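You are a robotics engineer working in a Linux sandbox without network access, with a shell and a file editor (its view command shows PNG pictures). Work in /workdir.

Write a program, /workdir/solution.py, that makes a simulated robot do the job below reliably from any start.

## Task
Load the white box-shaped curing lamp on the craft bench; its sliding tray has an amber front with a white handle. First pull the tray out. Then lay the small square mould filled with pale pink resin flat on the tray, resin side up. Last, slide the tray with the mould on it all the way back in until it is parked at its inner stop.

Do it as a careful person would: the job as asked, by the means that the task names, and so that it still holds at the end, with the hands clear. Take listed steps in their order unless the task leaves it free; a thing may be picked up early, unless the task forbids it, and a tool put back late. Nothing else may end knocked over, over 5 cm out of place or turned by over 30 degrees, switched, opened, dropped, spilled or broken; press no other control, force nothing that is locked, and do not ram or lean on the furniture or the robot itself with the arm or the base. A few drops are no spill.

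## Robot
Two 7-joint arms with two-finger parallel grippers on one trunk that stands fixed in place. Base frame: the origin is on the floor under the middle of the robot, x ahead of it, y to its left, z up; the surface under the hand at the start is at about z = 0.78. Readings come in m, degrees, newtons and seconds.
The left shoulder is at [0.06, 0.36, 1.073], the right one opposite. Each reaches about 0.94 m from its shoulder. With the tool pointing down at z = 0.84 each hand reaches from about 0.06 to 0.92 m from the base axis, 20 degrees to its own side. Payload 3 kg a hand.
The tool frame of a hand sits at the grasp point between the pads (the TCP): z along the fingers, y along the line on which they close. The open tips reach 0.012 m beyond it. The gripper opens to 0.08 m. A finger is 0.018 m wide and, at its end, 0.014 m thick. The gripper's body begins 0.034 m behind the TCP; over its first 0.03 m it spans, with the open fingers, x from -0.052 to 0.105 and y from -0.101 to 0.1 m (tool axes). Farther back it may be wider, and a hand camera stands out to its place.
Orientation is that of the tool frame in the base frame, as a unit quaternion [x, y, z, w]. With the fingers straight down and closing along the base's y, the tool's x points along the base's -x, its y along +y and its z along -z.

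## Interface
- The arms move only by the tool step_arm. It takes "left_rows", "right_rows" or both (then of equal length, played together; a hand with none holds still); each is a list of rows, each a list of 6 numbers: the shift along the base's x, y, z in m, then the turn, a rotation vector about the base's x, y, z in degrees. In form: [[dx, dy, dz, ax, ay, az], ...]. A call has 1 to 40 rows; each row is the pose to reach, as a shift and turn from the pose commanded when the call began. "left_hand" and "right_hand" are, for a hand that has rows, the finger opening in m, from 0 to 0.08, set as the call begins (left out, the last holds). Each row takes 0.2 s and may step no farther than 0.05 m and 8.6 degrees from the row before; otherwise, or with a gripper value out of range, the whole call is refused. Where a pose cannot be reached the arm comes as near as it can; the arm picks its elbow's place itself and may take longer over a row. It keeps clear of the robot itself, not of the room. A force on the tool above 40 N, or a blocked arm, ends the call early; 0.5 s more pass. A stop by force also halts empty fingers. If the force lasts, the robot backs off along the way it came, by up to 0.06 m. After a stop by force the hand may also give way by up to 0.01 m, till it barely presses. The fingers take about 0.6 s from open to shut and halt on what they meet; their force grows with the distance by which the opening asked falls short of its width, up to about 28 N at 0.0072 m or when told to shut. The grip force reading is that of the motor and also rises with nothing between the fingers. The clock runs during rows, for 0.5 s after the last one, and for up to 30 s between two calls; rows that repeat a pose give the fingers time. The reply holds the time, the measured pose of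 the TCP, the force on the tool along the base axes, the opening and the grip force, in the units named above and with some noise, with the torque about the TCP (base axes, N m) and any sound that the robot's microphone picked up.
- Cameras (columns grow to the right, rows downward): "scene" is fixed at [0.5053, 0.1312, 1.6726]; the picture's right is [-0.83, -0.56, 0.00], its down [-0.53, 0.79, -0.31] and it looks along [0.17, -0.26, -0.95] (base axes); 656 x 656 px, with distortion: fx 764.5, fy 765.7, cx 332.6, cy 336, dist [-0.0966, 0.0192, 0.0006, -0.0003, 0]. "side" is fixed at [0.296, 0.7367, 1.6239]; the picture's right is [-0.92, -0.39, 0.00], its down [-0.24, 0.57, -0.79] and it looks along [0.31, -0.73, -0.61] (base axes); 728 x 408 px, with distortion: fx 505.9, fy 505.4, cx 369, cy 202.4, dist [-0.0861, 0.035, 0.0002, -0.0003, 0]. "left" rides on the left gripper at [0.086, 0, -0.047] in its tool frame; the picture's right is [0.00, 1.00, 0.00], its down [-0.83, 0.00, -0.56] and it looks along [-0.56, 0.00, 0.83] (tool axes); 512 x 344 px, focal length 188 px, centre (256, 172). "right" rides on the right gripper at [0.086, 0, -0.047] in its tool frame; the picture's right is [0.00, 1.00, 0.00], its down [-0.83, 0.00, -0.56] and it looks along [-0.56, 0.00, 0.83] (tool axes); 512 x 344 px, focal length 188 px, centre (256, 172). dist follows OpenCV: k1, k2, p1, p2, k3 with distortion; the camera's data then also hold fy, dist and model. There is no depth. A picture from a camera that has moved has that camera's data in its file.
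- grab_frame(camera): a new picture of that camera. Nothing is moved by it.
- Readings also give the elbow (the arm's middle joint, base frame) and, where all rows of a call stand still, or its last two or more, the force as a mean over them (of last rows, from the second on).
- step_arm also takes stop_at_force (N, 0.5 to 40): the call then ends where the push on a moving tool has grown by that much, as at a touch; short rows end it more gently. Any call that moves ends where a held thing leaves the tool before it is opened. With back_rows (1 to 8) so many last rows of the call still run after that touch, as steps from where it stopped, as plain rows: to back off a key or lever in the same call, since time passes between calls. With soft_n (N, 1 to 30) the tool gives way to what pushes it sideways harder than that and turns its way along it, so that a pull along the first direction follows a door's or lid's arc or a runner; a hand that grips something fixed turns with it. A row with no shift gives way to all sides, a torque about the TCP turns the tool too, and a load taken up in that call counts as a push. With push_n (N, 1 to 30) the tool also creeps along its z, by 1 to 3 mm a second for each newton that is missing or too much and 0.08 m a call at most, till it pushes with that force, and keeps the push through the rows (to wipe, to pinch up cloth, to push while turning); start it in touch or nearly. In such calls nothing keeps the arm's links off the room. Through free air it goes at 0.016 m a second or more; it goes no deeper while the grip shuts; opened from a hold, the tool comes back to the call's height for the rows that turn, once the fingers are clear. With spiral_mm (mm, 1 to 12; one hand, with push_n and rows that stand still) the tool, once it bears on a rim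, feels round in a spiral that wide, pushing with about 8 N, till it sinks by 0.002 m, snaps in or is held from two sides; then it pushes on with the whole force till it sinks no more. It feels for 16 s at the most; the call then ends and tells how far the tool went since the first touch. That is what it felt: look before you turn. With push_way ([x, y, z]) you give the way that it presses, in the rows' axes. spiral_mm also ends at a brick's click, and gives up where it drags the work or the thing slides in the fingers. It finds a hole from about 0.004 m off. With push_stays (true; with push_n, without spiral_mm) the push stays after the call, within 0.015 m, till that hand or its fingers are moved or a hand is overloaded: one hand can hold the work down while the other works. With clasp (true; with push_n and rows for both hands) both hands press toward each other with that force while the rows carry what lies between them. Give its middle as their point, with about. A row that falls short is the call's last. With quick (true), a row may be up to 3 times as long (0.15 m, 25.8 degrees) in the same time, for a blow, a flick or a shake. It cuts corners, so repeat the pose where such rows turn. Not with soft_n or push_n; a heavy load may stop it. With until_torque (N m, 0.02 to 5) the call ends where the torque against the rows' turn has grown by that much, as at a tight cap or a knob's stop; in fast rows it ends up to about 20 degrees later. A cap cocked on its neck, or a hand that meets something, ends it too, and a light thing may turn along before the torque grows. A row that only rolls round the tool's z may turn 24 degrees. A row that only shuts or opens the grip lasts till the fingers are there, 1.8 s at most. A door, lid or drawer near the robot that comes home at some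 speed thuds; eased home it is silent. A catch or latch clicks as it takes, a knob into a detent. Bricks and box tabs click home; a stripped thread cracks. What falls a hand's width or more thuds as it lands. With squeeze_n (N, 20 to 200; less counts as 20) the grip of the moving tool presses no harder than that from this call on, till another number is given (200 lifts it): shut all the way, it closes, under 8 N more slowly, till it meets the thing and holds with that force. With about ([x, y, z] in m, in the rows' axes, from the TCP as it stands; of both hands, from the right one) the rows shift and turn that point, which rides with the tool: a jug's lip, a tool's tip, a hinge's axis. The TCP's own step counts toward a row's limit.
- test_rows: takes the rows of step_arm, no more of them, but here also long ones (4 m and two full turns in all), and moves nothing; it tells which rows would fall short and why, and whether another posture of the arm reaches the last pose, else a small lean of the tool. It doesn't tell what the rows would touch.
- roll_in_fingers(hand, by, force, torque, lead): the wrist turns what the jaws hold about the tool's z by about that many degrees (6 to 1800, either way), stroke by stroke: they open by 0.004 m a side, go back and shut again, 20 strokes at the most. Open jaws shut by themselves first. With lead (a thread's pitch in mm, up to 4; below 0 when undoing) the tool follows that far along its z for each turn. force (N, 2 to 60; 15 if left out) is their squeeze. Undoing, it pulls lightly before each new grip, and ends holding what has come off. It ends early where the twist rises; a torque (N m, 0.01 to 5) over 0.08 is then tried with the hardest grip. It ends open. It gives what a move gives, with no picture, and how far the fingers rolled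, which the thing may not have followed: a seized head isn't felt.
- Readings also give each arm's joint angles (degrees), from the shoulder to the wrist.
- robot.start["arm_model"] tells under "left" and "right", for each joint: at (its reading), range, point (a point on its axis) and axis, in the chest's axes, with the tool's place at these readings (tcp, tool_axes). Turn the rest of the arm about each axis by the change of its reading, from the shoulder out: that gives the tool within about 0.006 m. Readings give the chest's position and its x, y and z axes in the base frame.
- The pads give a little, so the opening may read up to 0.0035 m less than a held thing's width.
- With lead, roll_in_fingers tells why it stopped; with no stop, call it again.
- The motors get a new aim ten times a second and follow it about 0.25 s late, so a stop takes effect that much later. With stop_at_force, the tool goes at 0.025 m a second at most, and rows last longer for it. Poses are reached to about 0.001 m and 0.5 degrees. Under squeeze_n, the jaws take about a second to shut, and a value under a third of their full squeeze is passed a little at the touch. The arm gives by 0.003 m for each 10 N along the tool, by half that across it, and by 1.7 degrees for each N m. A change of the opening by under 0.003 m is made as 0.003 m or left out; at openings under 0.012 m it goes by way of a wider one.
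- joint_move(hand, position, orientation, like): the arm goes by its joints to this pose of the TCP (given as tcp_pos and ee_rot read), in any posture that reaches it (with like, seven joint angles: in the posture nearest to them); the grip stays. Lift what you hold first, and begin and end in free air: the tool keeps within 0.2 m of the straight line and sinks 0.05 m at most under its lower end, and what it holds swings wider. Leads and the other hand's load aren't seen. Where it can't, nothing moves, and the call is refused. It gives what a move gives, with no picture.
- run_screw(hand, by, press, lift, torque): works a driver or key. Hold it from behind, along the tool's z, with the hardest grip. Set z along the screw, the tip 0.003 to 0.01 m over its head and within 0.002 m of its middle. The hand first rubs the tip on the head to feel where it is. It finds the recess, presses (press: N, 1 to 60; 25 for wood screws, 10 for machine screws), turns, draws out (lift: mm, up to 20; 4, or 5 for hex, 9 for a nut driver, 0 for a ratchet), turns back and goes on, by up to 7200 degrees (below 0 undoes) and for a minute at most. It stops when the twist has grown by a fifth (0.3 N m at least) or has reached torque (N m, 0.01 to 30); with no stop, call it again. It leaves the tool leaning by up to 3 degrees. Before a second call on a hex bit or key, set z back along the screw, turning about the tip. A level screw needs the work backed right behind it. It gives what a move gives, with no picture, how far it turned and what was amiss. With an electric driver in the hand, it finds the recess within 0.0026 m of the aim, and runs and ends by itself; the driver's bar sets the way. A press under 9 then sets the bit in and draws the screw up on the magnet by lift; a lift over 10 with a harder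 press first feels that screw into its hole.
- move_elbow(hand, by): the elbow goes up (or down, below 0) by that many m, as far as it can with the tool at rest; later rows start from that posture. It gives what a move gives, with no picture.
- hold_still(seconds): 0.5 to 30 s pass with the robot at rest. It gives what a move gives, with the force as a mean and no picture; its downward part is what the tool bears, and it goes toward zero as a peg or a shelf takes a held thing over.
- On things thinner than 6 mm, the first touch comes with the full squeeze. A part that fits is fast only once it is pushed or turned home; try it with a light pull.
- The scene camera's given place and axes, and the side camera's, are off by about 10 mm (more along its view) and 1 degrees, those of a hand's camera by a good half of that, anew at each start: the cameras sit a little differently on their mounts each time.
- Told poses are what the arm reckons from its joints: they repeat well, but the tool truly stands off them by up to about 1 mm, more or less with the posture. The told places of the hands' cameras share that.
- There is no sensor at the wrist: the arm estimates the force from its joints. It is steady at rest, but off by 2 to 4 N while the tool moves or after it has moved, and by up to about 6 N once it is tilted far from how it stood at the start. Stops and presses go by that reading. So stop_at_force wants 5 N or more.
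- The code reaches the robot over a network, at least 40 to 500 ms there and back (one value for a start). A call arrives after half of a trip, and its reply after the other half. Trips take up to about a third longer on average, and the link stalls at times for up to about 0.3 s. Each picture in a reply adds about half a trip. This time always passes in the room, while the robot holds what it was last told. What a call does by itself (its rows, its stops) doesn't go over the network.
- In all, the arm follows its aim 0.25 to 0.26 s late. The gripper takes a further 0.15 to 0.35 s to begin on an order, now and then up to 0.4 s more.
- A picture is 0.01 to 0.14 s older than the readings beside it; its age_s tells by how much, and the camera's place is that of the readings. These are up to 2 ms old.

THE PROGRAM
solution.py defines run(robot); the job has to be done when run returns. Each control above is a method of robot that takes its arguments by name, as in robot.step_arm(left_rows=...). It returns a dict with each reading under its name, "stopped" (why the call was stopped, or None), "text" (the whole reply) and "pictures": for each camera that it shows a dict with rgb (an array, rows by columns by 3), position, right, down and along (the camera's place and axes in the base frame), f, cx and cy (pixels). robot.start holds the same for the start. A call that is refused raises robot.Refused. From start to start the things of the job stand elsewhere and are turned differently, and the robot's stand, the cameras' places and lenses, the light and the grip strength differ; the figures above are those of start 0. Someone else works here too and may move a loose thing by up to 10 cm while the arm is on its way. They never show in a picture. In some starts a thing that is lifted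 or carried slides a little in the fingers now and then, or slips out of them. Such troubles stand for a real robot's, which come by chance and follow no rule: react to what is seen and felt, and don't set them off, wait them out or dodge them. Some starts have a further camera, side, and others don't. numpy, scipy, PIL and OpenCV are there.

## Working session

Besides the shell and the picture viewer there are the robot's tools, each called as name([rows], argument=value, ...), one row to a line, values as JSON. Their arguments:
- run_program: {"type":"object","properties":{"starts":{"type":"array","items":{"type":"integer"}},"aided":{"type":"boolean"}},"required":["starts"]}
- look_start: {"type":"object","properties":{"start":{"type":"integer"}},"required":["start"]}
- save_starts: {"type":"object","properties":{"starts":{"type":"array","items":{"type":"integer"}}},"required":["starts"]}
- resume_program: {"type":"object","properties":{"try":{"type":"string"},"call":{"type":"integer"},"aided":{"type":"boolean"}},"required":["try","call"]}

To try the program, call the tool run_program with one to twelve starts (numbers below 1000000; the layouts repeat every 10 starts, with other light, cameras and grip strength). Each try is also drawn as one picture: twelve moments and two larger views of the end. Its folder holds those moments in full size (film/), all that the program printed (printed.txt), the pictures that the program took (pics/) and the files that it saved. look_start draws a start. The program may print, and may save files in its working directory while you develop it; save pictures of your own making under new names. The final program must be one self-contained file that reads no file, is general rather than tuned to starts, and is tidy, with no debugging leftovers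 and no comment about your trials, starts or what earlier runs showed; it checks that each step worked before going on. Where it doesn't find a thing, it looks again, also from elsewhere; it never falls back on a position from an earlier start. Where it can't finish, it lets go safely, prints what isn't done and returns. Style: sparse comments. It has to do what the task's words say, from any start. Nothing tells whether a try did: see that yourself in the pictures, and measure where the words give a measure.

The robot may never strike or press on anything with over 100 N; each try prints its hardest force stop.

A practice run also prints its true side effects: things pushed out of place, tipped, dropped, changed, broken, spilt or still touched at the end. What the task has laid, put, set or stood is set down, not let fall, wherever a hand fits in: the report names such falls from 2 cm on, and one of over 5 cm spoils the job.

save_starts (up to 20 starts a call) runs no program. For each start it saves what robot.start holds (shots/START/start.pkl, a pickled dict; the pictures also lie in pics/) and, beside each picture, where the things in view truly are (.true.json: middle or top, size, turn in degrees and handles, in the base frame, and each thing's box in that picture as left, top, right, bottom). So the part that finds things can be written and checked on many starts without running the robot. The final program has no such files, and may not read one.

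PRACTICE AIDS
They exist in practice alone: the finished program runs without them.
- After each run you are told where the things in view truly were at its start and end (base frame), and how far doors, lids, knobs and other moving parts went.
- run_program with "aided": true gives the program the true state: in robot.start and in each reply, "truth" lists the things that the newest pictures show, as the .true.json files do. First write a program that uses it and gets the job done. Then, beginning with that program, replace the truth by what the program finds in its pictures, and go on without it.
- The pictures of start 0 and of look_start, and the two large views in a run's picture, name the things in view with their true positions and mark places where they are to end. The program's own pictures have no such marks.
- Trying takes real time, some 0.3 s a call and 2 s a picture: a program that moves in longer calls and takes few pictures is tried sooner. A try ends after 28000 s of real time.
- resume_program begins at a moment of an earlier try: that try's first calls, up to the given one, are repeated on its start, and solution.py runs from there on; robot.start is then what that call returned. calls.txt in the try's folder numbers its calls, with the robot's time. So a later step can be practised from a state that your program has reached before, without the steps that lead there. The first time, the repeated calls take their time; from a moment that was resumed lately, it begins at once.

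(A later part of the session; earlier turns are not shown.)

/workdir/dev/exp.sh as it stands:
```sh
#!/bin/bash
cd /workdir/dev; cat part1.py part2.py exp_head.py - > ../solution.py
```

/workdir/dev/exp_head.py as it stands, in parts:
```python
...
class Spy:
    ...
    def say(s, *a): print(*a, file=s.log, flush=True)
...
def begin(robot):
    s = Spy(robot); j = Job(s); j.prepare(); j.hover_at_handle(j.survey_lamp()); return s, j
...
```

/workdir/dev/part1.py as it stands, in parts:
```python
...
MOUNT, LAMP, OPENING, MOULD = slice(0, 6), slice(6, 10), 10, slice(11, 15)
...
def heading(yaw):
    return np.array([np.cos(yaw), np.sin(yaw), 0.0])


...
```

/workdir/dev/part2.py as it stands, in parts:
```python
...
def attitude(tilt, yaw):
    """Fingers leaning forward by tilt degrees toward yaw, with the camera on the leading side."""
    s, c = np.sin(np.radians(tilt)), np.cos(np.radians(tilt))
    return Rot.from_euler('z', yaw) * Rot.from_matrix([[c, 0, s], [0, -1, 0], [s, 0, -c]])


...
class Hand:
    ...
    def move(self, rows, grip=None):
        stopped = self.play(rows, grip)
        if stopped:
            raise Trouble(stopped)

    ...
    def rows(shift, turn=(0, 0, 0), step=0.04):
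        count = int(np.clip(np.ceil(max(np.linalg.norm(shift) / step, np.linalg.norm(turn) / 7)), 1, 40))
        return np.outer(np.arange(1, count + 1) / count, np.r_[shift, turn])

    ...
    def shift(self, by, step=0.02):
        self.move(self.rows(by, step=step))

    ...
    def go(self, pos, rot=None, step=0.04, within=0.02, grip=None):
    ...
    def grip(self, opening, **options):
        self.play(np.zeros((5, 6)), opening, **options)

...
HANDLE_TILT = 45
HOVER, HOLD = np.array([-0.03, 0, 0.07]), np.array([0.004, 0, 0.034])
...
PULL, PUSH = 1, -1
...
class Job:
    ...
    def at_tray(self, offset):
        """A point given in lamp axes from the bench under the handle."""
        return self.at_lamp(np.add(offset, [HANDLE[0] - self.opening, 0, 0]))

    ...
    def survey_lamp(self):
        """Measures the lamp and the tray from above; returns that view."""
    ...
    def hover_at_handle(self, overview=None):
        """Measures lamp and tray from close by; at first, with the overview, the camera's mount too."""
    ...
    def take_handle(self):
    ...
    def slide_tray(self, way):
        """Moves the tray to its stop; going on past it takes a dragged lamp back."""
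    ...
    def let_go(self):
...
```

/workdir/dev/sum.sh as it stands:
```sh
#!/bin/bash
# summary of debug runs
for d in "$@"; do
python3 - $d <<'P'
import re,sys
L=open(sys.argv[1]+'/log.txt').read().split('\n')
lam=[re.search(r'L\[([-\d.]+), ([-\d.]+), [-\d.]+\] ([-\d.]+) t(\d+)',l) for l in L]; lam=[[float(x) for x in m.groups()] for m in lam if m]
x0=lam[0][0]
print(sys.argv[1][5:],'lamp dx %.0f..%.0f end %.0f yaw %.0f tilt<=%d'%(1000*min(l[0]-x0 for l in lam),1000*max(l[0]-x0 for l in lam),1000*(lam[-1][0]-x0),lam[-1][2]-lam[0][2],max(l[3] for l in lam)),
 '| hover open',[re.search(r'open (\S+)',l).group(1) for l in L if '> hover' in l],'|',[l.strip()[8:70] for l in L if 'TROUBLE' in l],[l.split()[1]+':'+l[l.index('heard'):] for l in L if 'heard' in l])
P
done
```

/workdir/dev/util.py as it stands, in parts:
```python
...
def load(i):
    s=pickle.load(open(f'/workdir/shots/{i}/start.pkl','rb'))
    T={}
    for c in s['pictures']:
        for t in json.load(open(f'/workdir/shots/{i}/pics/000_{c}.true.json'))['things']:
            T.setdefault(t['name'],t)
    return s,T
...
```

run_program(starts=[5], aided=true)

```text
start 5: the program ran to its end; ended at 377 s after 315 calls; force stops 0; side effects: none; picture: runs/014_start5/film.png
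truly, at the start (base frame, m): curing tray middle [0.894, -0.05, 0.797], slid to 0.0 (shut 0.0, open 0.115); filled resin mould middle [0.605, -0.101, 0.785], turned 58.0 degrees; curing tray bed top [0.915, -0.05, 0.789], turned -90.0 degrees; brooch middle [0.642, -0.27, 0.785], turned -90.0 degrees; rubber stamp middle [0.645, -0.36, 0.812], turned -112.0 degrees; bangle middle [0.69, -0.2, 0.786], turned -90.0 degrees; label roll middle [0.638, 0.32, 0.805], turned -90.0 degrees; label roll middle [0.688, 0.268, 0.805], turned -90.0 degrees; ink pad middle [0.73, -0.38, 0.787], turned -81.0 degrees; heat press switch middle [0.774, 0.315, 0.83], turned to -0.0 degrees (shut 0.0, open 20.0); spent label roll middle [0.648, 0.388, 0.805], turned -90.0 degrees; heat press heat dial middle [0.782, 0.176, 0.838], turned to 0.0 degrees (shut 0.0, open 180.0); heart bead board middle [0.652, 0.175, 0.783], turned -76.0 degrees; ultrasonic cleaner start button middle [0.814, -0.328, 0.828], slid to -0.0 (shut 0.0, open 0.002); order card middle [0.69, -0.5, 0.78], turned -90.0 degrees; fish bead board middle [0.672, 0.075, 0.783], turned -109.0 degrees
truly, at the end (base frame, m): curing tray middle [0.837, -0.042, 0.797], slid to 0.0668 (shut 0.0, open 0.115); filled resin mould middle [0.605, -0.101, 0.785], turned 58.0 degrees; curing tray bed top [0.858, -0.044, 0.789], turned -97.0 degrees; fish bead board middle [0.672, 0.075, 0.783], turned -109.0 degrees; uv lamp start button middle [0.899, -0.094, 0.865], slid to -0.0 (shut 0.0, open 0.002); bangle middle [0.69, -0.2, 0.786], turned -90.0 degrees; uv lamp middle [0.944, -0.054, 0.822], turned -97.0 degrees; heat press heat dial middle [0.782, 0.176, 0.838], turned to 0.0 degrees (shut 0.0, open 180.0); heart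 bead board middle [0.652, 0.175, 0.783], turned -76.0 degrees; brooch middle [0.642, -0.27, 0.785], turned -90.0 degrees; ultrasonic cleaner start button middle [0.814, -0.328, 0.828], slid to -0.0 (shut 0.0, open 0.002); heat press middle [0.883, 0.24, 0.821], turned -90.0 degrees; ultrasonic cleaner middle [0.89, -0.3, 0.823], turned -90.0 degrees; label roll middle [0.688, 0.268, 0.805], turned -90.0 degrees; ultrasonic cleaner lid middle [0.894, -0.3, 0.869], turned to -0.0 degrees (shut 0.0, open 100.0); spent label roll middle [0.648, 0.388, 0.805], turned -90.0 degrees
truly, parts that move: curing tray slides from 0 (shut) to 115 (open) mm: 0 at the start, 0 to 114.3 on the way, 66.8 at the end; heat press switch turns from 0 (shut) to 20 (open) degrees: -0 at the start, -0 to -0 on the way, -0 at the end; heat press heat dial turns from 0 (shut) to 180 (open) degrees: 0 at the start, 0 to 0 on the way, 0 at the end; ultrasonic cleaner start button slides from 0 (shut) to 2 (open) mm: -0 at the start, -0 to -0 on the way, -0 at the end; ultrasonic cleaner lid turns from 0 (shut) to 100 (open) degrees: -0 at the start, -0 to -0 on the way, -0 at the end; press lever turns from 0 (shut) to 32 (open) degrees: -0 at the start, -0 to -0 on the way, -0 at the end; uv lamp start button slides from 0 (shut) to 2 (open) mm: -0 at the start, -0 to -0 on the way, -0 at the end
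```

```bash
cd /workdir; cut -c1-170 runs/014_start5/log.txt
```

```text
== A 0.0031 5 0 0.003
grip             tray  114.3 hz 0.810 L [0.932, -0.051, 0.822] -91.0 t 0 z 0.8152 pitch 45.3 F [1.0, 0.5, 0.4] Ty 0.3 g 0.0591 24.4 
press            tray  114.3 hz 0.808 L [0.932, -0.051, 0.823] -91.0 t 1 z 0.8147 pitch 40.5 F [-1.1, 0.5, 5.9] Ty 0.23 g 0.0591 23.8 
push             tray   85.3 hz 0.809 L [0.932, -0.051, 0.822] -91.0 t 1 z 0.8151 pitch 40.3 F [-3.3, 0.5, 5.9] Ty 0.31 g 0.0587 23.7 
free             tray   85.0 hz 0.810 L [0.932, -0.051, 0.822] -91.0 t 0 z 0.8547 pitch 40.4 F [1.2, 0.7, 0.0] Ty 0.28 g 0.0799 0.0 
== B 0.0052 5 0 0.003
grip             tray  113.9 hz 0.810 L [0.929, -0.052, 0.822] -91.0 t 0 z 0.8142 pitch 45.0 F [1.3, 2.5, 0.3] Ty 0.35 g 0.0591 23.6 
press            tray  113.8 hz 0.807 L [0.929, -0.052, 0.823] -91.0 t 1 z 0.8123 pitch 40.4 F [-2.0, 0.6, 5.6] Ty 0.13 g 0.0591 23.5 
push             tray  112.8 hz 0.806 L [0.957, -0.054, 0.824] -92.0 t 1 z 0.8115 pitch 40.2 F [-2.4, 2.6, 7.2] Ty 0.32 g 0.0591 23.6 
free             tray  112.7 hz 0.810 L [0.958, -0.054, 0.822] -92.0 t 0 z 0.8528 pitch 40.1 F [0.3, 1.2, -0.5] Ty 0.24 g 0.0799 0.0 
== C 0.0035 0 8 0.003
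grip             tray  112.7 hz 0.810 L [0.958, -0.054, 0.822] -92.0 t 0 z 0.8157 pitch 45.1 F [1.0, 2.8, 0.4] Ty 0.29 g 0.0587 24.2 
press            tray  112.7 hz 0.809 L [0.958, -0.054, 0.822] -92.0 t 1 z 0.8144 pitch 45.3 F [-0.2, 1.4, 5.4] Ty 0.04 g 0.0587 24.0 
push             tray  111.7 hz 0.808 L [0.985, -0.055, 0.823] -92.0 t 1 z 0.8146 pitch 37.4 F [-2.4, 3.6, 5.0] Ty 0.2 g 0.0591 24.2 
free             tray  111.6 hz 0.810 L [0.986, -0.055, 0.822] -92.0 t 0 z 0.8542 pitch 37.0 F [2.1, 0.8, -0.6] Ty 0.3 g 0.0799 0.1 
== D 0.0035 5 0 0.015
grip             tray  111.6 hz 0.810 L [0.986, -0.055, 0.822] -92.0 t 0 z 0.8147 pitch 45.0 F [1.5, 1.2, 0.5] Ty 0.36 g 0.0591 23.8 
press            tray  111.6 hz 0.809 L [0.986, -0.054, 0.822] -92.0 t 0 z 0.8151 pitch 40.1 F [-0.5, 0.2, 5.8] Ty 0.38 g 0.0591 24.3 
push             tray   88.3 hz 0.809 L [0.991, -0.053, 0.822] -92.0 t 0 z 0.8145 pitch 40.2 F [-3.7, 2.0, 8.1] Ty 0.11 g 0.0591 23.5 
free             tray   88.2 hz 0.810 L [0.991, -0.053, 0.822] -92.0 t 0 z 0.8529 pitch 40.1 F [1.7, 0.8, -0.3] Ty 0.34 g 0.0799 0.0 
== E 0.0035 2 8 0.015
grip             tray   88.7 hz 0.810 L [0.954, -0.053, 0.822] -94.0 t 0 z 0.8148 pitch 45.4 F [2.1, 1.9, 0.9] Ty 0.42 g 0.0591 23.9 
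press            tray   88.7 hz 0.810 L [0.954, -0.053, 0.822] -94.0 t 0 z 0.8149 pitch 43.5 F [0.2, 1.0, 5.9] Ty 0.28 g 0.0591 24.0 
push             tray   71.0 hz 0.810 L [0.964, -0.052, 0.822] -94.0 t 0 z 0.8150 pitch 35.7 F [-3.3, 2.5, 8.3] Ty 0.21 g 0.0591 24.0 
free             tray   70.9 hz 0.810 L [0.964, -0.052, 0.822] -94.0 t 0 z 0.8541 pitch 35.4 F [1.6, 0.1, -0.7] Ty 0.37 g 0.0799 0.1 
== F 0.0035 2 6 0.04
grip             tray   72.8 hz 0.810 L [0.929, -0.051, 0.822] -95.0 t 0 z 0.8152 pitch 45.1 F [0.5, 2.2, 0.0] Ty 0.31 g 0.0591 24.1 
press            tray   72.8 hz 0.810 L [0.929, -0.051, 0.822] -95.0 t 0 z 0.8155 pitch 43.0 F [-0.7, -0.2, 8.0] Ty 0.31 g 0.0591 24.2 
push             tray   64.0 hz 0.809 L [0.949, -0.052, 0.823] -96.0 t 1 z 0.8145 pitch 37.5 F [-1.5, 1.5, 8.7] Ty 0.08 g 0.0594 24.0 
free             tray   63.9 hz 0.810 L [0.949, -0.052, 0.822] -95.0 t 0 z 0.8531 pitch 37.1 F [0.4, 0.7, -0.2] Ty 0.17 g 0.0799 0.0 
== G 0.0 0 0 0.04
grip             tray   68.5 hz 0.810 L [0.916, -0.052, 0.822] -97.0 t 0 z 0.8151 pitch 44.8 F [0.0, 1.4, 0.1] Ty 0.2 g 0.0591 24.3 
press            tray   68.5 hz 0.810 L [0.916, -0.052, 0.822] -97.0 t 0 z 0.8151 pitch 44.8 F [0.0, 1.6, 0.1] Ty 0.18 g 0.0591 24.1 
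push             tray   66.8 hz 0.810 L [0.943, -0.054, 0.822] -97.0 t 0 z 0.8144 pitch 44.6 F [-1.2, 1.2, 1.5] Ty 0.39 g 0.0591 23.6 
free             tray   66.8 hz 0.810 L [0.944, -0.054, 0.822] -97.0 t 0 z 0.8537 pitch 44.8 F [1.7, 2.0, 0.3] Ty 0.39 g 0.0799 0.1 
```

```bash
cd /workdir; dev/exp.sh <<'E'
def run(robot):
    s, j = begin(robot); h = j.hand
    T = lambda: s.T['curing tray']['now']
    X = lambda: s.T['uv lamp']['centre'][0]
    x0 = X()
    def regrip():
        j.let_go(); j.home = None
        j.state[LAMP][0] += X() - regrip.x; regrip.x = X(); j.state[OPENING] = T()
        j.hover_at_handle(); j.take_handle(); j.home = None
    regrip.x = x0
    def restore(goal):
        ax = heading(j.yaw + np.pi / 2)
        if X() - x0 > 0.006:
            regrip(); h.move(h.rows((x0 - X()) * j.inward, step=0.004))
        if T() < goal - 0.003:
            regrip(); d = 0.00046 / (0.025 + goal)
            h.move(h.rows([0, 0, -d], 3 * ax, 0.001)); h.move(h.rows((T() - goal - 0.001) * j.inward, 2 * ax, 0.003)); h.shift([0, 0, d - 0.001], 0.001)
        regrip()
    j.slide_tray(PULL); j.state[LAMP][0] += 0; j.hover_at_handle(j.survey_lamp()); regrip.x = X(); j.take_handle()
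    for depth, pre, step in [(0.0024, 5, 0.003), (0.0031, 5, 0.003), (0.0038, 5, 0.003), (0.0045, 5, 0.003), (0.0052, 5, 0.003),
                             (0.0024, 5, 0.0007), (0.0031, 5, 0.0007), (0.0038, 5, 0.0007), (0.0045, 5, 0.0007), (0.0052, 5, 0.0007),
                             (0.0031, 10, 0.003), (0.0045, 10, 0.003), (0.0031, 0, 0.003), (0.0045, 0, 0.003)]:
        restore(0.114)
        ax = heading(j.yaw + np.pi / 2); z0 = h.pos[2]; y0 = h.pos[1]
        h.move(h.rows([0, 0, -depth], pre * ax, 0.001))
        out = ['d %.1f pre %d step %.1f | open %.1f dz %.1f Fz %.1f' % (1e3 * depth, pre, 1e3 * step, 1e3 * T(), 1e3 * (h.pos[2] - z0), s.last['right_force'][2])]
        for k in range(2):
            t = T(); h.move(h.rows(0.006 * j.inward, step=step))
            out.append('| tray %.1f dz %.1f dy %.1f hz %.3f F %s' % (1e3 * (t - T()), 1e3 * (h.pos[2] - z0), 1e3 * (h.pos[1] - y0), s.T['curing tray']['handles'][0][2], s.last['right_force']))
        s.say(*out, 'L', s.T['uv lamp']['centre'][:2], s.T['uv lamp']['yaw'])
        h.shift([0, 0, depth - 0.001], 0.001)
    j.let_go()
E
```

```text
(no output)
```

run_program(starts=[5], aided=true)

```text
start 5: the program ran to its end; ended at 443 s after 332 calls; force stops 0; side effects: none; picture: runs/015_start5/film.png
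truly, at the start (base frame, m): curing tray middle [0.894, -0.05, 0.797], slid to 0.0 (shut 0.0, open 0.115); filled resin mould middle [0.605, -0.101, 0.785], turned 58.0 degrees; curing tray bed top [0.915, -0.05, 0.789], turned -90.0 degrees; brooch middle [0.642, -0.27, 0.785], turned -90.0 degrees; rubber stamp middle [0.645, -0.36, 0.812], turned -112.0 degrees; bangle middle [0.69, -0.2, 0.786], turned -90.0 degrees; label roll middle [0.638, 0.32, 0.805], turned -90.0 degrees; label roll middle [0.688, 0.268, 0.805], turned -90.0 degrees; ink pad middle [0.73, -0.38, 0.787], turned -81.0 degrees; heat press switch middle [0.774, 0.315, 0.83], turned to -0.0 degrees (shut 0.0, open 20.0); spent label roll middle [0.648, 0.388, 0.805], turned -90.0 degrees; heat press heat dial middle [0.782, 0.176, 0.838], turned to 0.0 degrees (shut 0.0, open 180.0); heart bead board middle [0.652, 0.175, 0.783], turned -76.0 degrees; ultrasonic cleaner start button middle [0.814, -0.328, 0.828], slid to -0.0 (shut 0.0, open 0.002); order card middle [0.69, -0.5, 0.78], turned -90.0 degrees; fish bead board middle [0.672, 0.075, 0.783], turned -109.0 degrees
truly, at the end (base frame, m): curing tray middle [0.78, -0.027, 0.797], slid to 0.0987 (shut 0.0, open 0.115); filled resin mould middle [0.605, -0.101, 0.785], turned 58.0 degrees; curing tray bed top [0.8, -0.032, 0.789], turned -103.0 degrees; fish bead board middle [0.672, 0.075, 0.783], turned -109.0 degrees; uv lamp start button middle [0.866, -0.094, 0.865], slid to -0.0 (shut 0.0, open 0.002); heart bead board middle [0.652, 0.175, 0.783], turned -76.0 degrees; heat press heat dial middle [0.782, 0.176, 0.838], turned to 0.0 degrees (shut 0.0, open 180.0); bangle middle [0.69, -0.2, 0.786], turned -90.0 degrees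; uv lamp middle [0.916, -0.059, 0.822], turned -103.0 degrees; brooch middle [0.642, -0.27, 0.785], turned -90.0 degrees; label roll middle [0.688, 0.268, 0.805], turned -90.0 degrees; heat press middle [0.883, 0.24, 0.821], turned -90.0 degrees; heat press switch middle [0.774, 0.315, 0.83], turned to -0.0 degrees (shut 0.0, open 20.0); label roll middle [0.638, 0.32, 0.805], turned -90.0 degrees; spent label roll middle [0.648, 0.388, 0.805], turned -90.0 degrees; ultrasonic cleaner start button middle [0.814, -0.328, 0.828], slid to -0.0 (shut 0.0, open 0.002)
truly, parts that move: curing tray slides from 0 (shut) to 115 (open) mm: 0 at the start, 0 to 113.4 on the way, 98.7 at the end; heat press switch turns from 0 (shut) to 20 (open) degrees: -0 at the start, -0 to -0 on the way, -0 at the end; heat press heat dial turns from 0 (shut) to 180 (open) degrees: 0 at the start, 0 to 0 on the way, 0 at the end; ultrasonic cleaner start button slides from 0 (shut) to 2 (open) mm: -0 at the start, -0 to -0 on the way, -0 at the end; ultrasonic cleaner lid turns from 0 (shut) to 100 (open) degrees: -0 at the start, -0 to -0 on the way, -0 at the end; press lever turns from 0 (shut) to 32 (open) degrees: -0 at the start, -0 to -0 on the way, -0 at the end; uv lamp start button slides from 0 (shut) to 2 (open) mm: -0 at the start, -0 to -0 on the way, -0 at the end
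```

```bash
cd /workdir; cut -c1-200 runs/015_start5/log.txt
```

```text
d 2.4 pre 5 step 3.0 | open 113.2 dz 0.8 Fz 4.9 | tray 4.2 dz 0.6 dy 0.2 hz 0.810 F [-4.7, 0.4, 5.5] | tray 6.3 dz 0.9 dy 0.4 hz 0.810 F [-2.0, 0.9, 6.2] L [0.931, -0.05] -91.0
d 3.1 pre 5 step 3.0 | open 108.0 dz -0.6 Fz 4.6 | tray 0.0 dz -0.5 dy 0.8 hz 0.809 F [-4.1, 1.1, 6.2] | tray 0.1 dz 0.0 dy 0.8 hz 0.809 F [-2.4, 2.1, 5.9] L [0.937, -0.053] -92.0
d 3.8 pre 5 step 3.0 | open 107.9 dz -1.8 Fz 5.2 | tray 0.1 dz -1.5 dy 0.5 hz 0.807 F [-1.6, 1.6, 4.9] | tray 0.1 dz -1.6 dy 0.9 hz 0.807 F [-1.2, 1.7, 5.7] L [0.94, -0.054] -93.0
d 4.5 pre 5 step 3.0 | open 107.7 dz -1.0 Fz 5.3 | tray 0.1 dz -1.7 dy 1.3 hz 0.807 F [-3.0, 2.0, 5.7] | tray 0.6 dz -1.6 dy 1.6 hz 0.807 F [-3.2, 2.5, 5.6] L [0.944, -0.054] -94.0
d 5.2 pre 5 step 3.0 | open 107.0 dz -1.9 Fz 5.7 | tray 0.1 dz -2.5 dy 0.8 hz 0.807 F [-3.4, 2.1, 6.5] | tray 0.2 dz -2.5 dy 0.0 hz 0.807 F [-1.5, 2.9, 6.0] L [0.938, -0.055] -95.0
d 2.4 pre 5 step 0.7 | open 106.7 dz 0.2 Fz 7.0 | tray 0.3 dz 0.6 dy 0.9 hz 0.810 F [-2.3, 1.3, 7.0] | tray 0.9 dz 0.1 dy -0.1 hz 0.809 F [-3.4, 2.0, 6.0] L [0.94, -0.055] -96.0
d 3.1 pre 5 step 0.7 | open 105.5 dz 0.2 Fz 5.4 | tray 0.5 dz 0.5 dy 0.7 hz 0.810 F [-3.3, 1.8, 6.7] | tray 2.3 dz 0.1 dy 0.3 hz 0.810 F [-1.4, 1.5, 6.2] L [0.94, -0.056] -97.0
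d 3.8 pre 5 step 0.7 | open 102.7 dz -0.7 Fz 5.7 | tray 0.4 dz -0.8 dy 1.3 hz 0.808 F [-1.5, 1.2, 5.3] | tray 0.9 dz -0.8 dy 0.8 hz 0.809 F [-2.4, 2.2, 5.2] L [0.938, -0.057] -98.0
d 4.5 pre 5 step 0.7 | open 101.4 dz -1.3 Fz 7.3 | tray 0.3 dz -1.3 dy 0.6 hz 0.808 F [-3.2, 2.6, 5.9] | tray 1.1 dz -1.0 dy 0.6 hz 0.809 F [-4.1, 2.4, 6.5] L [0.933, -0.058] -99.0
d 5.2 pre 5 step 0.7 | open 100.0 dz -2.2 Fz 5.3 | tray 0.2 dz -2.3 dy 0.6 hz 0.807 F [-1.7, 2.8, 6.0] | tray 0.6 dz -2.3 dy -0.3 hz 0.807 F [-3.0, 2.4, 7.3] L [0.929, -0.059] -100.0
d 3.1 pre 10 step 3.0 | open 99.2 dz 0.1 Fz 5.1 | tray 0.1 dz 0.2 dy 1.4 hz 0.808 F [-2.0, 3.2, 5.9] | tray 0.1 dz 0.0 dy 0.5 hz 0.808 F [-2.6, 1.8, 6.8] L [0.925, -0.06] -102.0
d 4.5 pre 10 step 3.0 | open 99.1 dz -0.6 Fz 5.9 | tray 0.1 dz -0.6 dy 1.2 hz 0.807 F [-1.7, 3.3, 5.6] | tray 0.1 dz -0.7 dy 0.0 hz 0.807 F [-3.4, 3.5, 7.2] L [0.921, -0.06] -103.0
d 3.1 pre 0 step 3.0 | open 99.0 dz -0.4 Fz 4.4 | tray 0.0 dz -0.4 dy 0.2 hz 0.810 F [-2.1, 3.0, 5.4] | tray 0.1 dz -0.4 dy -0.6 hz 0.810 F [-1.9, 3.1, 5.6] L [0.918, -0.059] -104.0
d 4.5 pre 0 step 3.0 | open 98.9 dz -1.4 Fz 5.6 | tray 0.1 dz -1.1 dy 0.3 hz 0.809 F [-2.2, 2.6, 6.0] | tray 0.1 dz -1.5 dy -0.3 hz 0.809 F [-1.8, 2.5, 5.8] L [0.915, -0.059] -104.0
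```

```bash
cd /workdir; python3 - <<'P'
import json,glob,re
for d in sorted(glob.glob('shots/*'),key=lambda d:int(d.split('/')[1])):
    o=None
    for f in glob.glob(d+'/**/*.true.json',recursive=True):
        j=json.load(open(f)); L=j if isinstance(j,list) else j.get('things',j)
        for t in L:
            if t['name']=='curing tray bed': o=t
    print(d,o and {k:o[k] for k in o if k in('top','centre','yaw')})
P
dev/sum.sh runs/00[5-9]* runs/01[0-3]* 2>/dev/null | cut -c1-150
```

```text
shots/0 None
shots/1 None
shots/2 {'top': [0.915, 0.0, 0.789], 'yaw': -90.0}
shots/3 {'top': [0.915, -0.05, 0.789], 'yaw': -90.0}
shots/4 None
shots/5 {'top': [0.915, -0.05, 0.789], 'yaw': -90.0}
shots/6 None
shots/7 None
shots/8 None
shots/9 {'top': [0.915, 0.0, 0.789], 'yaw': -90.0}
shots/10 None
shots/11 None
shots/12 None
shots/13 {'top': [0.915, -0.05, 0.789], 'yaw': -90.0}
shots/14 None
shots/15 None
shots/16 None
shots/17 None
shots/18 None
shots/19 None
010_start28 lamp dx -3..6 end 6 yaw -1 tilt<=0 | hover open ['0.4', '114.0', '114.1', '0.3'] | [] ['stroke:heard: thud']
010_start29 lamp dx -4..0 end -2 yaw -1 tilt<=1 | hover open ['0.5', '112.4', '112.4', '0.6'] | [] []
011_start12 lamp dx -2..0 end -1 yaw -1 tilt<=0 | hover open ['0.3', '114.0', '114.1', '0.4'] | [] []
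011_start3 lamp dx -4..0 end -2 yaw -1 tilt<=1 | hover open ['0.3', '113.7', '113.7', '113.6', '0.5'] | [] []
011_start5 lamp dx -3..0 end -3 yaw -1 tilt<=1 | hover open ['0.2', '113.4', '113.3', '0.5'] | ['follow_lamp the handle slipped from the fingers'] []
011_start8 lamp dx -2..4 end 4 yaw -1 tilt<=1 | hover open ['0.2', '114.7', '114.7', '0.7'] | [] ['stroke:heard: thud']
012_start28 lamp dx -5..32 end 30 yaw -2 tilt<=2 | hover open ['0.4', '114.7', '114.8', '114.8', '114.1', '17.3', '17.7', '17.4', '17.3', '17.1', '17.
012_start5 lamp dx -1..0 end 0 yaw -1 tilt<=1 | hover open ['4.4', '111.1', '111.1', '111.2', '0.1'] | [] ['stroke:heard: thud']
012_start9 lamp dx -3..0 end 0 yaw -1 tilt<=1 | hover open ['0.6', '113.7', '113.7', '0.8'] | [] ['stroke:heard: thud']
013_start28 lamp dx -4..0 end -1 yaw -1 tilt<=2 | hover open ['0.2', '113.8', '113.7', '0.3'] | [] ['stroke:heard: thud']
013_start5 lamp dx -13..20 end 4 yaw -3 tilt<=4 | hover open ['0.1', '113.4', '113.3', '112.5', '112.4', '112.8', '112.6', '104.0', '104.0', '104.4', 
```

View /workdir/runs/015_start5/film.png

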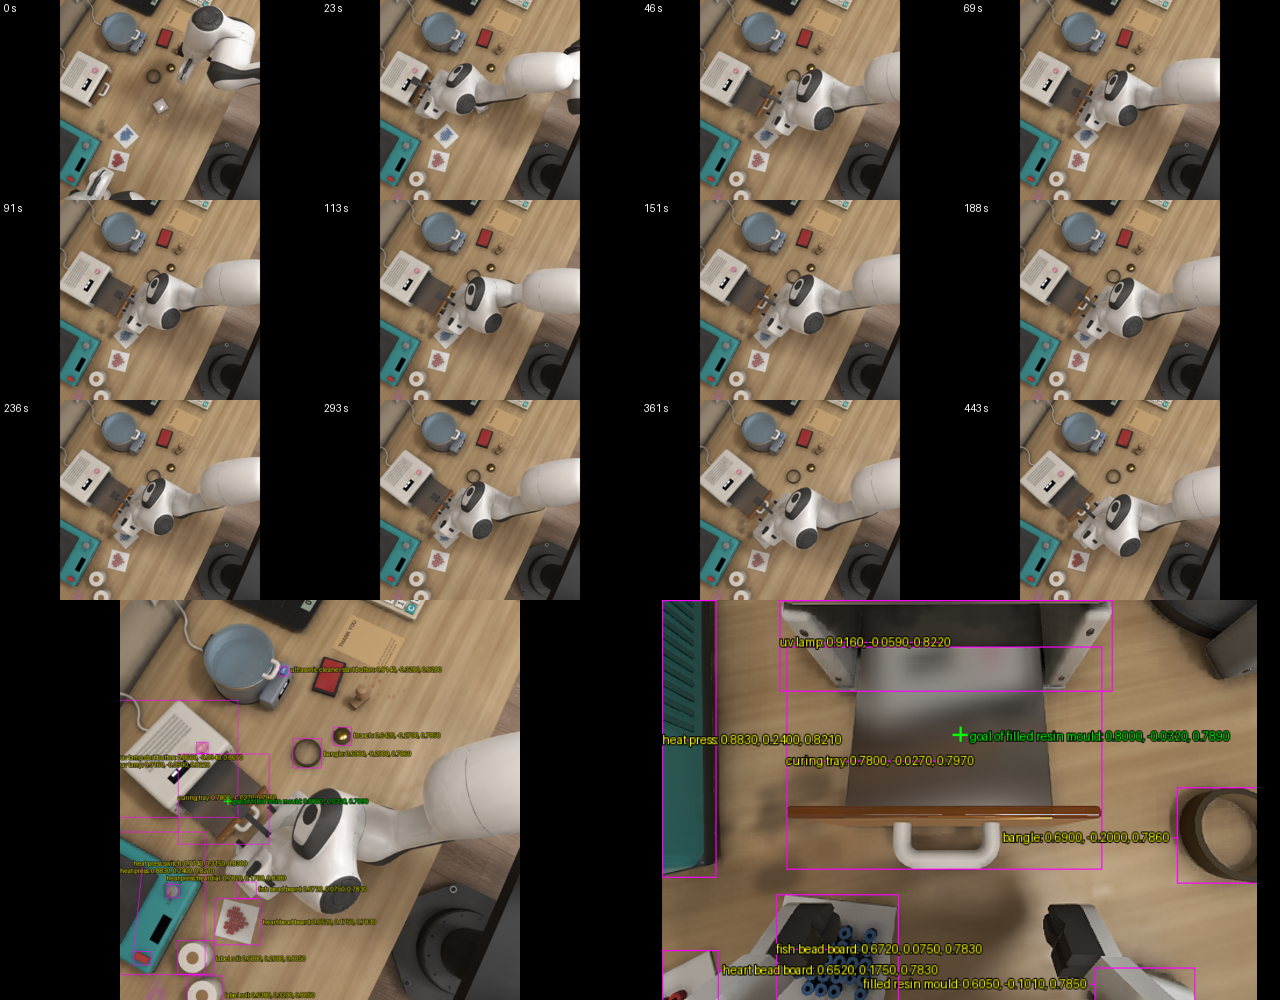

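```bash
cd /workdir; dev/exp.sh <<'E'
def run(robot):
    s, j = begin(robot); h = j.hand
    T = lambda: s.T['curing tray']['now']
    X = lambda: s.T['uv lamp']['centre'][0]
    def regrip(dyaw=0, roll=0):
        j.let_go(); j.home = None
        j.hover_at_handle(j.survey_lamp())
        h.go(j.at_tray(HOLD), Rot.from_rotvec(np.radians(roll) * j.inward) * attitude(HANDLE_TILT, j.yaw + np.radians(dyaw)), 0.01, 0.0007)
        j.holding = 'handle'; h.grip(0.0, squeeze_n=200)
    def probe(tag, step=0.002):
        out = []
        for way in (1, -1):
            h.move(h.rows([0, 0, -0.0055], step=0.002)); t, f0 = T(), s.last['right_force']
            h.move(h.rows(-way * 0.02 * j.inward + [0, 0, 0.005], step=step)); f1 = s.last['right_force']
            out.append('%s %.1f->%.1f moved %.1f z %.4f F0 %s F1 %s' % ('pull' if way > 0 else 'push', 1e3 * t, 1e3 * T(), 1e3 * way * (T() - t), h.pos[2], f0, f1))
            h.move(h.rows([0, 0, 0.0005]))
        s.say('%-10s' % tag, ' | '.join(out), s.T['uv lamp']['centre'][:2], s.T['uv lamp']['yaw'], 'est %.1f' % np.degrees(j.yaw))
    j.take_handle(); h.move(h.rows([0, 0, -0.007], step=0.002)); h.move(h.rows(-0.016 * j.inward, step=0.003)); h.move(h.rows([0, 0, 0.007], step=0.002))
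    probe('base'); probe('again'); probe('slow', 0.0006); probe('fast', 0.007)
    regrip(); probe('regrip')
    regrip(1.5); probe('yaw+'); regrip(-1.5); probe('yaw-'); regrip(0, 1.0); probe('roll+'); regrip(0, -1.0); probe('roll-')
    regrip(); probe('regrip')
    h.move(h.rows([0, 0, 0], [0, 0, -7])); regrip(); probe('lamp-7')
    h.move(h.rows([0, 0, 0], [0, 0, 14])); regrip(); probe('lamp+7')
    j.let_go()
E
```

```text
(no output)
```

run_program(starts=[5], aided=true)

```text
start 5: the program ran to its end; ended at 251 s after 168 calls; force stops 0; side effects: none; picture: runs/016_start5/film.png
truly, at the start (base frame, m): curing tray middle [0.894, -0.05, 0.797], slid to 0.0 (shut 0.0, open 0.115); filled resin mould middle [0.605, -0.101, 0.785], turned 58.0 degrees; curing tray bed top [0.915, -0.05, 0.789], turned -90.0 degrees; brooch middle [0.642, -0.27, 0.785], turned -90.0 degrees; rubber stamp middle [0.645, -0.36, 0.812], turned -112.0 degrees; bangle middle [0.69, -0.2, 0.786], turned -90.0 degrees; label roll middle [0.638, 0.32, 0.805], turned -90.0 degrees; label roll middle [0.688, 0.268, 0.805], turned -90.0 degrees; ink pad middle [0.73, -0.38, 0.787], turned -81.0 degrees; heat press switch middle [0.774, 0.315, 0.83], turned to -0.0 degrees (shut 0.0, open 20.0); spent label roll middle [0.648, 0.388, 0.805], turned -90.0 degrees; heat press heat dial middle [0.782, 0.176, 0.838], turned to 0.0 degrees (shut 0.0, open 180.0); heart bead board middle [0.652, 0.175, 0.783], turned -76.0 degrees; ultrasonic cleaner start button middle [0.814, -0.328, 0.828], slid to -0.0 (shut 0.0, open 0.002); order card middle [0.69, -0.5, 0.78], turned -90.0 degrees; fish bead board middle [0.672, 0.075, 0.783], turned -109.0 degrees
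truly, at the end (base frame, m): curing tray middle [0.89, -0.046, 0.797], slid to 0.0121 (shut 0.0, open 0.115); filled resin mould middle [0.605, -0.101, 0.785], turned 58.0 degrees; curing tray bed top [0.911, -0.047, 0.789], turned -91.0 degrees; uv lamp start button middle [0.902, -0.092, 0.865], slid to -0.0 (shut 0.0, open 0.002); uv lamp middle [0.943, -0.048, 0.822], turned -91.0 degrees; fish bead board middle [0.672, 0.075, 0.783], turned -109.0 degrees; bangle middle [0.69, -0.2, 0.786], turned -90.0 degrees; heat press heat dial middle [0.782, 0.176, 0.838], turned to 0.0 degrees (shut 0.0, open 180.0); ultrasonic cleaner lid middle [0.894, -0.3, 0.869], turned to -0.0 degrees (shut 0.0, open 100.0); ultrasonic cleaner middle [0.89, -0.3, 0.823], turned -90.0 degrees; heart bead board middle [0.652, 0.175, 0.783], turned -76.0 degrees; ultrasonic cleaner start button middle [0.814, -0.328, 0.828], slid to -0.0 (shut 0.0, open 0.002); brooch middle [0.642, -0.27, 0.785], turned -90.0 degrees; uv lamp cord middle [1.081, -0.091, 0.807]; heat press middle [0.883, 0.24, 0.821], turned -90.0 degrees; uv lamp plug middle [1.118, -0.11, 0.91], turned -90.0 degrees
truly, parts that move: curing tray slides from 0 (shut) to 115 (open) mm: 0 at the start, 0 to 32 on the way, 12.1 at the end; heat press switch turns from 0 (shut) to 20 (open) degrees: -0 at the start, -0 to -0 on the way, -0 at the end; heat press heat dial turns from 0 (shut) to 180 (open) degrees: 0 at the start, 0 to 0 on the way, 0 at the end; ultrasonic cleaner start button slides from 0 (shut) to 2 (open) mm: -0 at the start, -0 to -0 on the way, -0 at the end; ultrasonic cleaner lid turns from 0 (shut) to 100 (open) degrees: -0 at the start, -0 to -0 on the way, -0 at the end; press lever turns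 from 0 (shut) to 32 (open) degrees: -0 at the start, -0 to -0 on the way, -0 at the end; uv lamp start button slides from 0 (shut) to 2 (open) mm: -0 at the start, -0 to -0 on the way, -0 at the end
```

```bash
cd /workdir; cut -c1-250 runs/016_start5/log.txt
```

```text
base       pull 15.2->31.9 moved 16.7 z 0.8144 F0 [3.8, 1.5, 5.8] F1 [5.2, 3.9, -0.3] | push 32.0->15.7 moved 16.3 z 0.8143 F0 [3.7, 1.0, 7.8] F1 [-2.0, 1.7, 1.9] [0.933, -0.05] -90.0 est 0.2
again      pull 14.5->29.5 moved 15.0 z 0.8144 F0 [-2.1, 0.8, 8.6] F1 [3.1, 1.9, -0.2] | push 29.5->28.3 moved 1.2 z 0.8144 F0 [2.4, 0.9, 7.7] F1 [-0.2, 2.1, -0.5] [0.946, -0.051] -91.0 est 0.2
slow       pull 28.1->28.4 moved 0.3 z 0.8144 F0 [0.4, 0.5, 7.9] F1 [2.4, 0.8, 0.4] | push 28.4->26.6 moved 1.8 z 0.8143 F0 [-1.1, -1.0, 8.6] F1 [0.5, 2.1, 0.3] [0.946, -0.053] -91.0 est 0.2
fast       pull 26.6->29.0 moved 2.4 z 0.8144 F0 [-1.1, -0.8, 7.9] F1 [2.9, 0.4, 0.5] | push 29.0->28.0 moved 1.0 z 0.8142 F0 [3.8, 1.6, 3.4] F1 [-0.8, 1.4, -0.6] [0.948, -0.053] -92.0 est 0.2
regrip     pull 27.8->27.9 moved 0.1 z 0.8142 F0 [-0.6, 0.6, 5.8] F1 [2.3, 0.9, 0.6] | push 27.9->27.1 moved 0.8 z 0.8143 F0 [-0.1, -0.2, 6.1] F1 [-1.4, 2.8, 0.0] [0.948, -0.054] -92.0 est -1.5
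yaw+       pull 26.8->26.9 moved 0.1 z 0.8155 F0 [-0.2, 0.0, 7.8] F1 [4.1, 1.1, 2.6] | push 26.9->25.4 moved 1.5 z 0.8158 F0 [0.0, -2.2, 11.0] F1 [-2.8, 3.9, 3.3] [0.948, -0.052] -92.0 est -1.7
yaw-       pull 25.2->25.3 moved 0.1 z 0.8153 F0 [-1.5, 1.1, 8.0] F1 [4.8, 1.5, 2.1] | push 25.4->23.6 moved 1.8 z 0.8153 F0 [3.0, 0.7, 10.3] F1 [-1.5, 3.0, 1.7] [0.946, -0.055] -93.0 est -1.3
roll+      pull 23.5->23.8 moved 0.3 z 0.8148 F0 [-2.3, -0.2, 9.6] F1 [3.6, 1.6, 2.4] | push 23.8->21.7 moved 2.1 z 0.8145 F0 [-1.0, -0.1, 8.6] F1 [-1.3, 2.2, 1.4] [0.944, -0.055] -94.0 est -3.0
roll-      pull 21.6->21.8 moved 0.2 z 0.8156 F0 [-1.6, 0.0, 8.3] F1 [4.4, 3.1, 2.9] | push 21.8->16.4 moved 5.4 z 0.8156 F0 [3.0, 2.1, 10.3] F1 [-1.7, 2.7, 4.6] [0.94, -0.056] -94.0 est -3.1
regrip     pull 16.3->16.5 moved 0.2 z 0.8158 F0 [-0.9, 0.5, 9.0] F1 [3.7, 1.8, 4.3] | push 16.5->15.1 moved 1.4 z 0.8162 F0 [-1.0, 0.1, 12.3] F1 [-1.9, 2.2, 2.1] [0.938, -0.056] -95.0 est -4.0
lamp-7     pull 14.9->15.2 moved 0.3 z 0.8151 F0 [-0.7, -0.8, 8.5] F1 [2.6, 0.6, 4.1] | push 15.2->13.6 moved 1.6 z 0.8150 F0 [2.4, -0.3, 11.4] F1 [-2.4, 3.8, 1.6] [0.938, -0.062] -99.0 est -8.4
lamp+7     pull 13.1->13.5 moved 0.4 z 0.8152 F0 [-0.5, -0.3, 10.2] F1 [4.3, 1.6, 3.4] | push 13.6->12.2 moved 1.4 z 0.8152 F0 [3.7, -0.4, 10.7] F1 [-2.1, 1.8, 3.0] [0.942, -0.047] -92.0 est -0.4
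```

```bash
cd /workdir; dev/exp.sh <<'E'
def run(robot):
    s, j = begin(robot); h = j.hand
    T = lambda: s.T['curing tray']['now']
    def probe(tag, depth=0.0036):
        h.move(h.rows([0, 0, -depth], step=0.002)); out = []
        x = h.pos[0] + T() - base
        for way in (1, -1):
            t = T(); h.move(h.rows(-way * 0.004 * j.inward, step=0.002)); out.append('%.1f' % (1e3 * way * (T() - t))); out.append(str(s.last['right_force']))
        h.move(h.rows([0, 0, depth], step=0.002))
        s.say('%-8s t %.0f lampx %.1f open %.1f' % (tag, s.last['clock'], 1e3 * x, 1e3 * T()), *out, s.T['uv lamp']['centre'], s.T['uv lamp']['yaw'], s.T['curing tray']['handles'][0])
    j.take_handle(); base = h.pos[0] + T()
    h.move(h.rows([0, 0, -0.007], step=0.002)); h.move(h.rows(-0.02 * j.inward, step=0.003)); h.move(h.rows([0, 0, 0.007], step=0.002))
    probe('fresh')
    for k in range(7):
        h.move(h.rows([0, 0, 0.001])); h.move(h.rows(0.0012 * j.inward, step=0.001)); h.move(h.rows([0, 0, -0.001])); probe('in%d' % k)
    h.move(h.rows([0, 0, 0.001])); h.move(h.rows((base - h.pos[0] - T() - 0.0005) * j.inward, step=0.002)); h.move(h.rows([0, 0, -0.001])); probe('back')
    h.grip(0.08); robot.hold_still(seconds=30); robot.hold_still(seconds=30); h.grip(0.0); probe('waited')
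    h.move(h.rows([0, 0, 0.012], step=0.003)); h.move(h.rows([0, 0, -0.012], step=0.003)); probe('lifted')
    for d in (0.005, 0.0065, 0.008): probe('d%.1f' % (1e3 * d), d)
    j.let_go()
E
```

```text
(no output)
```

run_program(starts=[5], aided=true)

```text
start 5: the program ran to its end; ended at 175 s after 102 calls; force stops 0; side effects: none; picture: runs/017_start5/film.png
truly, at the start (base frame, m): curing tray middle [0.894, -0.05, 0.797], slid to 0.0 (shut 0.0, open 0.115); filled resin mould middle [0.605, -0.101, 0.785], turned 58.0 degrees; curing tray bed top [0.915, -0.05, 0.789], turned -90.0 degrees; brooch middle [0.642, -0.27, 0.785], turned -90.0 degrees; rubber stamp middle [0.645, -0.36, 0.812], turned -112.0 degrees; bangle middle [0.69, -0.2, 0.786], turned -90.0 degrees; label roll middle [0.638, 0.32, 0.805], turned -90.0 degrees; label roll middle [0.688, 0.268, 0.805], turned -90.0 degrees; ink pad middle [0.73, -0.38, 0.787], turned -81.0 degrees; heat press switch middle [0.774, 0.315, 0.83], turned to -0.0 degrees (shut 0.0, open 20.0); spent label roll middle [0.648, 0.388, 0.805], turned -90.0 degrees; heat press heat dial middle [0.782, 0.176, 0.838], turned to 0.0 degrees (shut 0.0, open 180.0); heart bead board middle [0.652, 0.175, 0.783], turned -76.0 degrees; ultrasonic cleaner start button middle [0.814, -0.328, 0.828], slid to -0.0 (shut 0.0, open 0.002); order card middle [0.69, -0.5, 0.78], turned -90.0 degrees; fish bead board middle [0.672, 0.075, 0.783], turned -109.0 degrees
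truly, at the end (base frame, m): curing tray middle [0.876, -0.051, 0.797], slid to 0.0177 (shut 0.0, open 0.115); filled resin mould middle [0.605, -0.101, 0.785], turned 58.0 degrees; uv lamp start button middle [0.894, -0.097, 0.865], slid to -0.0 (shut 0.0, open 0.002); uv lamp middle [0.935, -0.053, 0.822], turned -91.0 degrees; fish bead board middle [0.672, 0.075, 0.783], turned -109.0 degrees; bangle middle [0.69, -0.2, 0.786], turned -90.0 degrees; heat press heat dial middle [0.782, 0.176, 0.838], turned to 0.0 degrees (shut 0.0, open 180.0); heart bead board middle [0.652, 0.175, 0.783], turned -76.0 degrees; ultrasonic cleaner middle [0.89, -0.3, 0.823], turned -90.0 degrees; brooch middle [0.642, -0.27, 0.785], turned -90.0 degrees; ultrasonic cleaner lid middle [0.894, -0.3, 0.869], turned to -0.0 degrees (shut 0.0, open 100.0); ultrasonic cleaner start button middle [0.814, -0.328, 0.828], slid to -0.0 (shut 0.0, open 0.002); uv lamp cord middle [1.077, -0.093, 0.807]; heat press middle [0.883, 0.24, 0.821], turned -90.0 degrees; uv lamp plug middle [1.118, -0.11, 0.91], turned -90.0 degrees; label roll middle [0.688, 0.268, 0.805], turned -90.0 degrees
truly, parts that move: curing tray slides from 0 (shut) to 115 (open) mm: 0 at the start, 0 to 21.3 on the way, 17.7 at the end; heat press switch turns from 0 (shut) to 20 (open) degrees: -0 at the start, -0 to -0 on the way, -0 at the end; heat press heat dial turns from 0 (shut) to 180 (open) degrees: 0 at the start, 0 to 0 on the way, 0 at the end; ultrasonic cleaner start button slides from 0 (shut) to 2 (open) mm: -0 at the start, -0 to -0 on the way, -0 at the end; ultrasonic cleaner lid turns from 0 (shut) to 100 (open) degrees: -0 at the start, -0 to -0 on the way, -0 at the end; press lever turns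 from 0 (shut) to 32 (open) degrees: -0 at the start, -0 to -0 on the way, -0 at the end; uv lamp start button slides from 0 (shut) to 2 (open) mm: -0 at the start, -0 to -0 on the way, -0 at the end
```

```bash
cd /workdir; cut -c1-250 runs/017_start5/log.txt
```

```text
fresh    t 27 lampx -0.2 open 19.7 3.0 [7.0, 0.8, 4.7] 1.6 [-1.5, -1.4, 6.8] [0.935, -0.05, 0.822] -90.0 [0.811, -0.05, 0.81]
in0      t 34 lampx 0.7 open 19.6 1.5 [6.4, 1.0, 4.8] 1.4 [-2.1, -1.7, 6.3] [0.936, -0.05, 0.822] -90.0 [0.812, -0.05, 0.81]
in1      t 40 lampx 1.8 open 19.5 1.2 [6.1, 2.1, 6.0] 1.3 [-1.7, 0.9, 5.7] [0.937, -0.05, 0.822] -90.0 [0.813, -0.05, 0.81]
in2      t 47 lampx 2.6 open 18.7 1.8 [4.9, 3.7, 3.8] 2.2 [-3.9, 2.5, 4.8] [0.938, -0.05, 0.822] -90.0 [0.815, -0.049, 0.81]
in3      t 54 lampx 3.7 open 18.9 1.5 [4.6, 3.0, 4.1] 1.1 [-2.5, 1.3, 4.7] [0.939, -0.05, 0.822] -90.0 [0.816, -0.049, 0.81]
in4      t 60 lampx 5.4 open 18.6 0.0 [2.7, 2.3, 5.9] 0.2 [-1.6, 2.0, 5.1] [0.94, -0.051, 0.822] -91.0 [0.817, -0.049, 0.81]
in5      t 68 lampx 6.0 open 18.3 0.0 [5.1, 3.3, 2.9] 0.2 [-0.8, 2.3, 4.7] [0.941, -0.051, 0.822] -91.0 [0.819, -0.049, 0.81]
in6      t 74 lampx 6.8 open 18.1 0.1 [4.8, 3.4, 3.6] 0.2 [-2.2, 2.0, 6.2] [0.942, -0.051, 0.822] -91.0 [0.82, -0.049, 0.81]
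back     t 81 lampx 0.0 open 17.9 0.1 [5.3, 3.1, 5.9] 0.3 [-1.7, 1.2, 6.6] [0.935, -0.051, 0.822] -91.0 [0.813, -0.048, 0.81]
waited   t 151 lampx -0.4 open 17.8 0.1 [3.8, 1.0, 4.8] 0.1 [-1.8, 1.5, 4.9] [0.935, -0.051, 0.822] -91.0 [0.813, -0.049, 0.81]
lifted   t 158 lampx -0.9 open 17.7 0.0 [5.8, 1.9, 3.8] 0.1 [-0.5, 2.3, 4.2] [0.935, -0.052, 0.822] -91.0 [0.813, -0.049, 0.81]
d5.0     t 162 lampx -0.8 open 17.5 0.0 [3.9, 1.8, 5.5] 0.2 [-2.0, 0.3, 7.5] [0.934, -0.052, 0.822] -91.0 [0.813, -0.049, 0.81]
d6.5     t 167 lampx -1.0 open 17.3 0.2 [5.3, 1.3, 7.8] 0.3 [-2.2, -0.4, 8.2] [0.934, -0.053, 0.822] -92.0 [0.813, -0.049, 0.81]
d8.0     t 172 lampx -1.4 open 17.7 1.7 [6.3, 1.6, 9.9] 0.9 [-2.4, -0.2, 10.3] [0.935, -0.053, 0.822] -92.0 [0.813, -0.049, 0.81]
```

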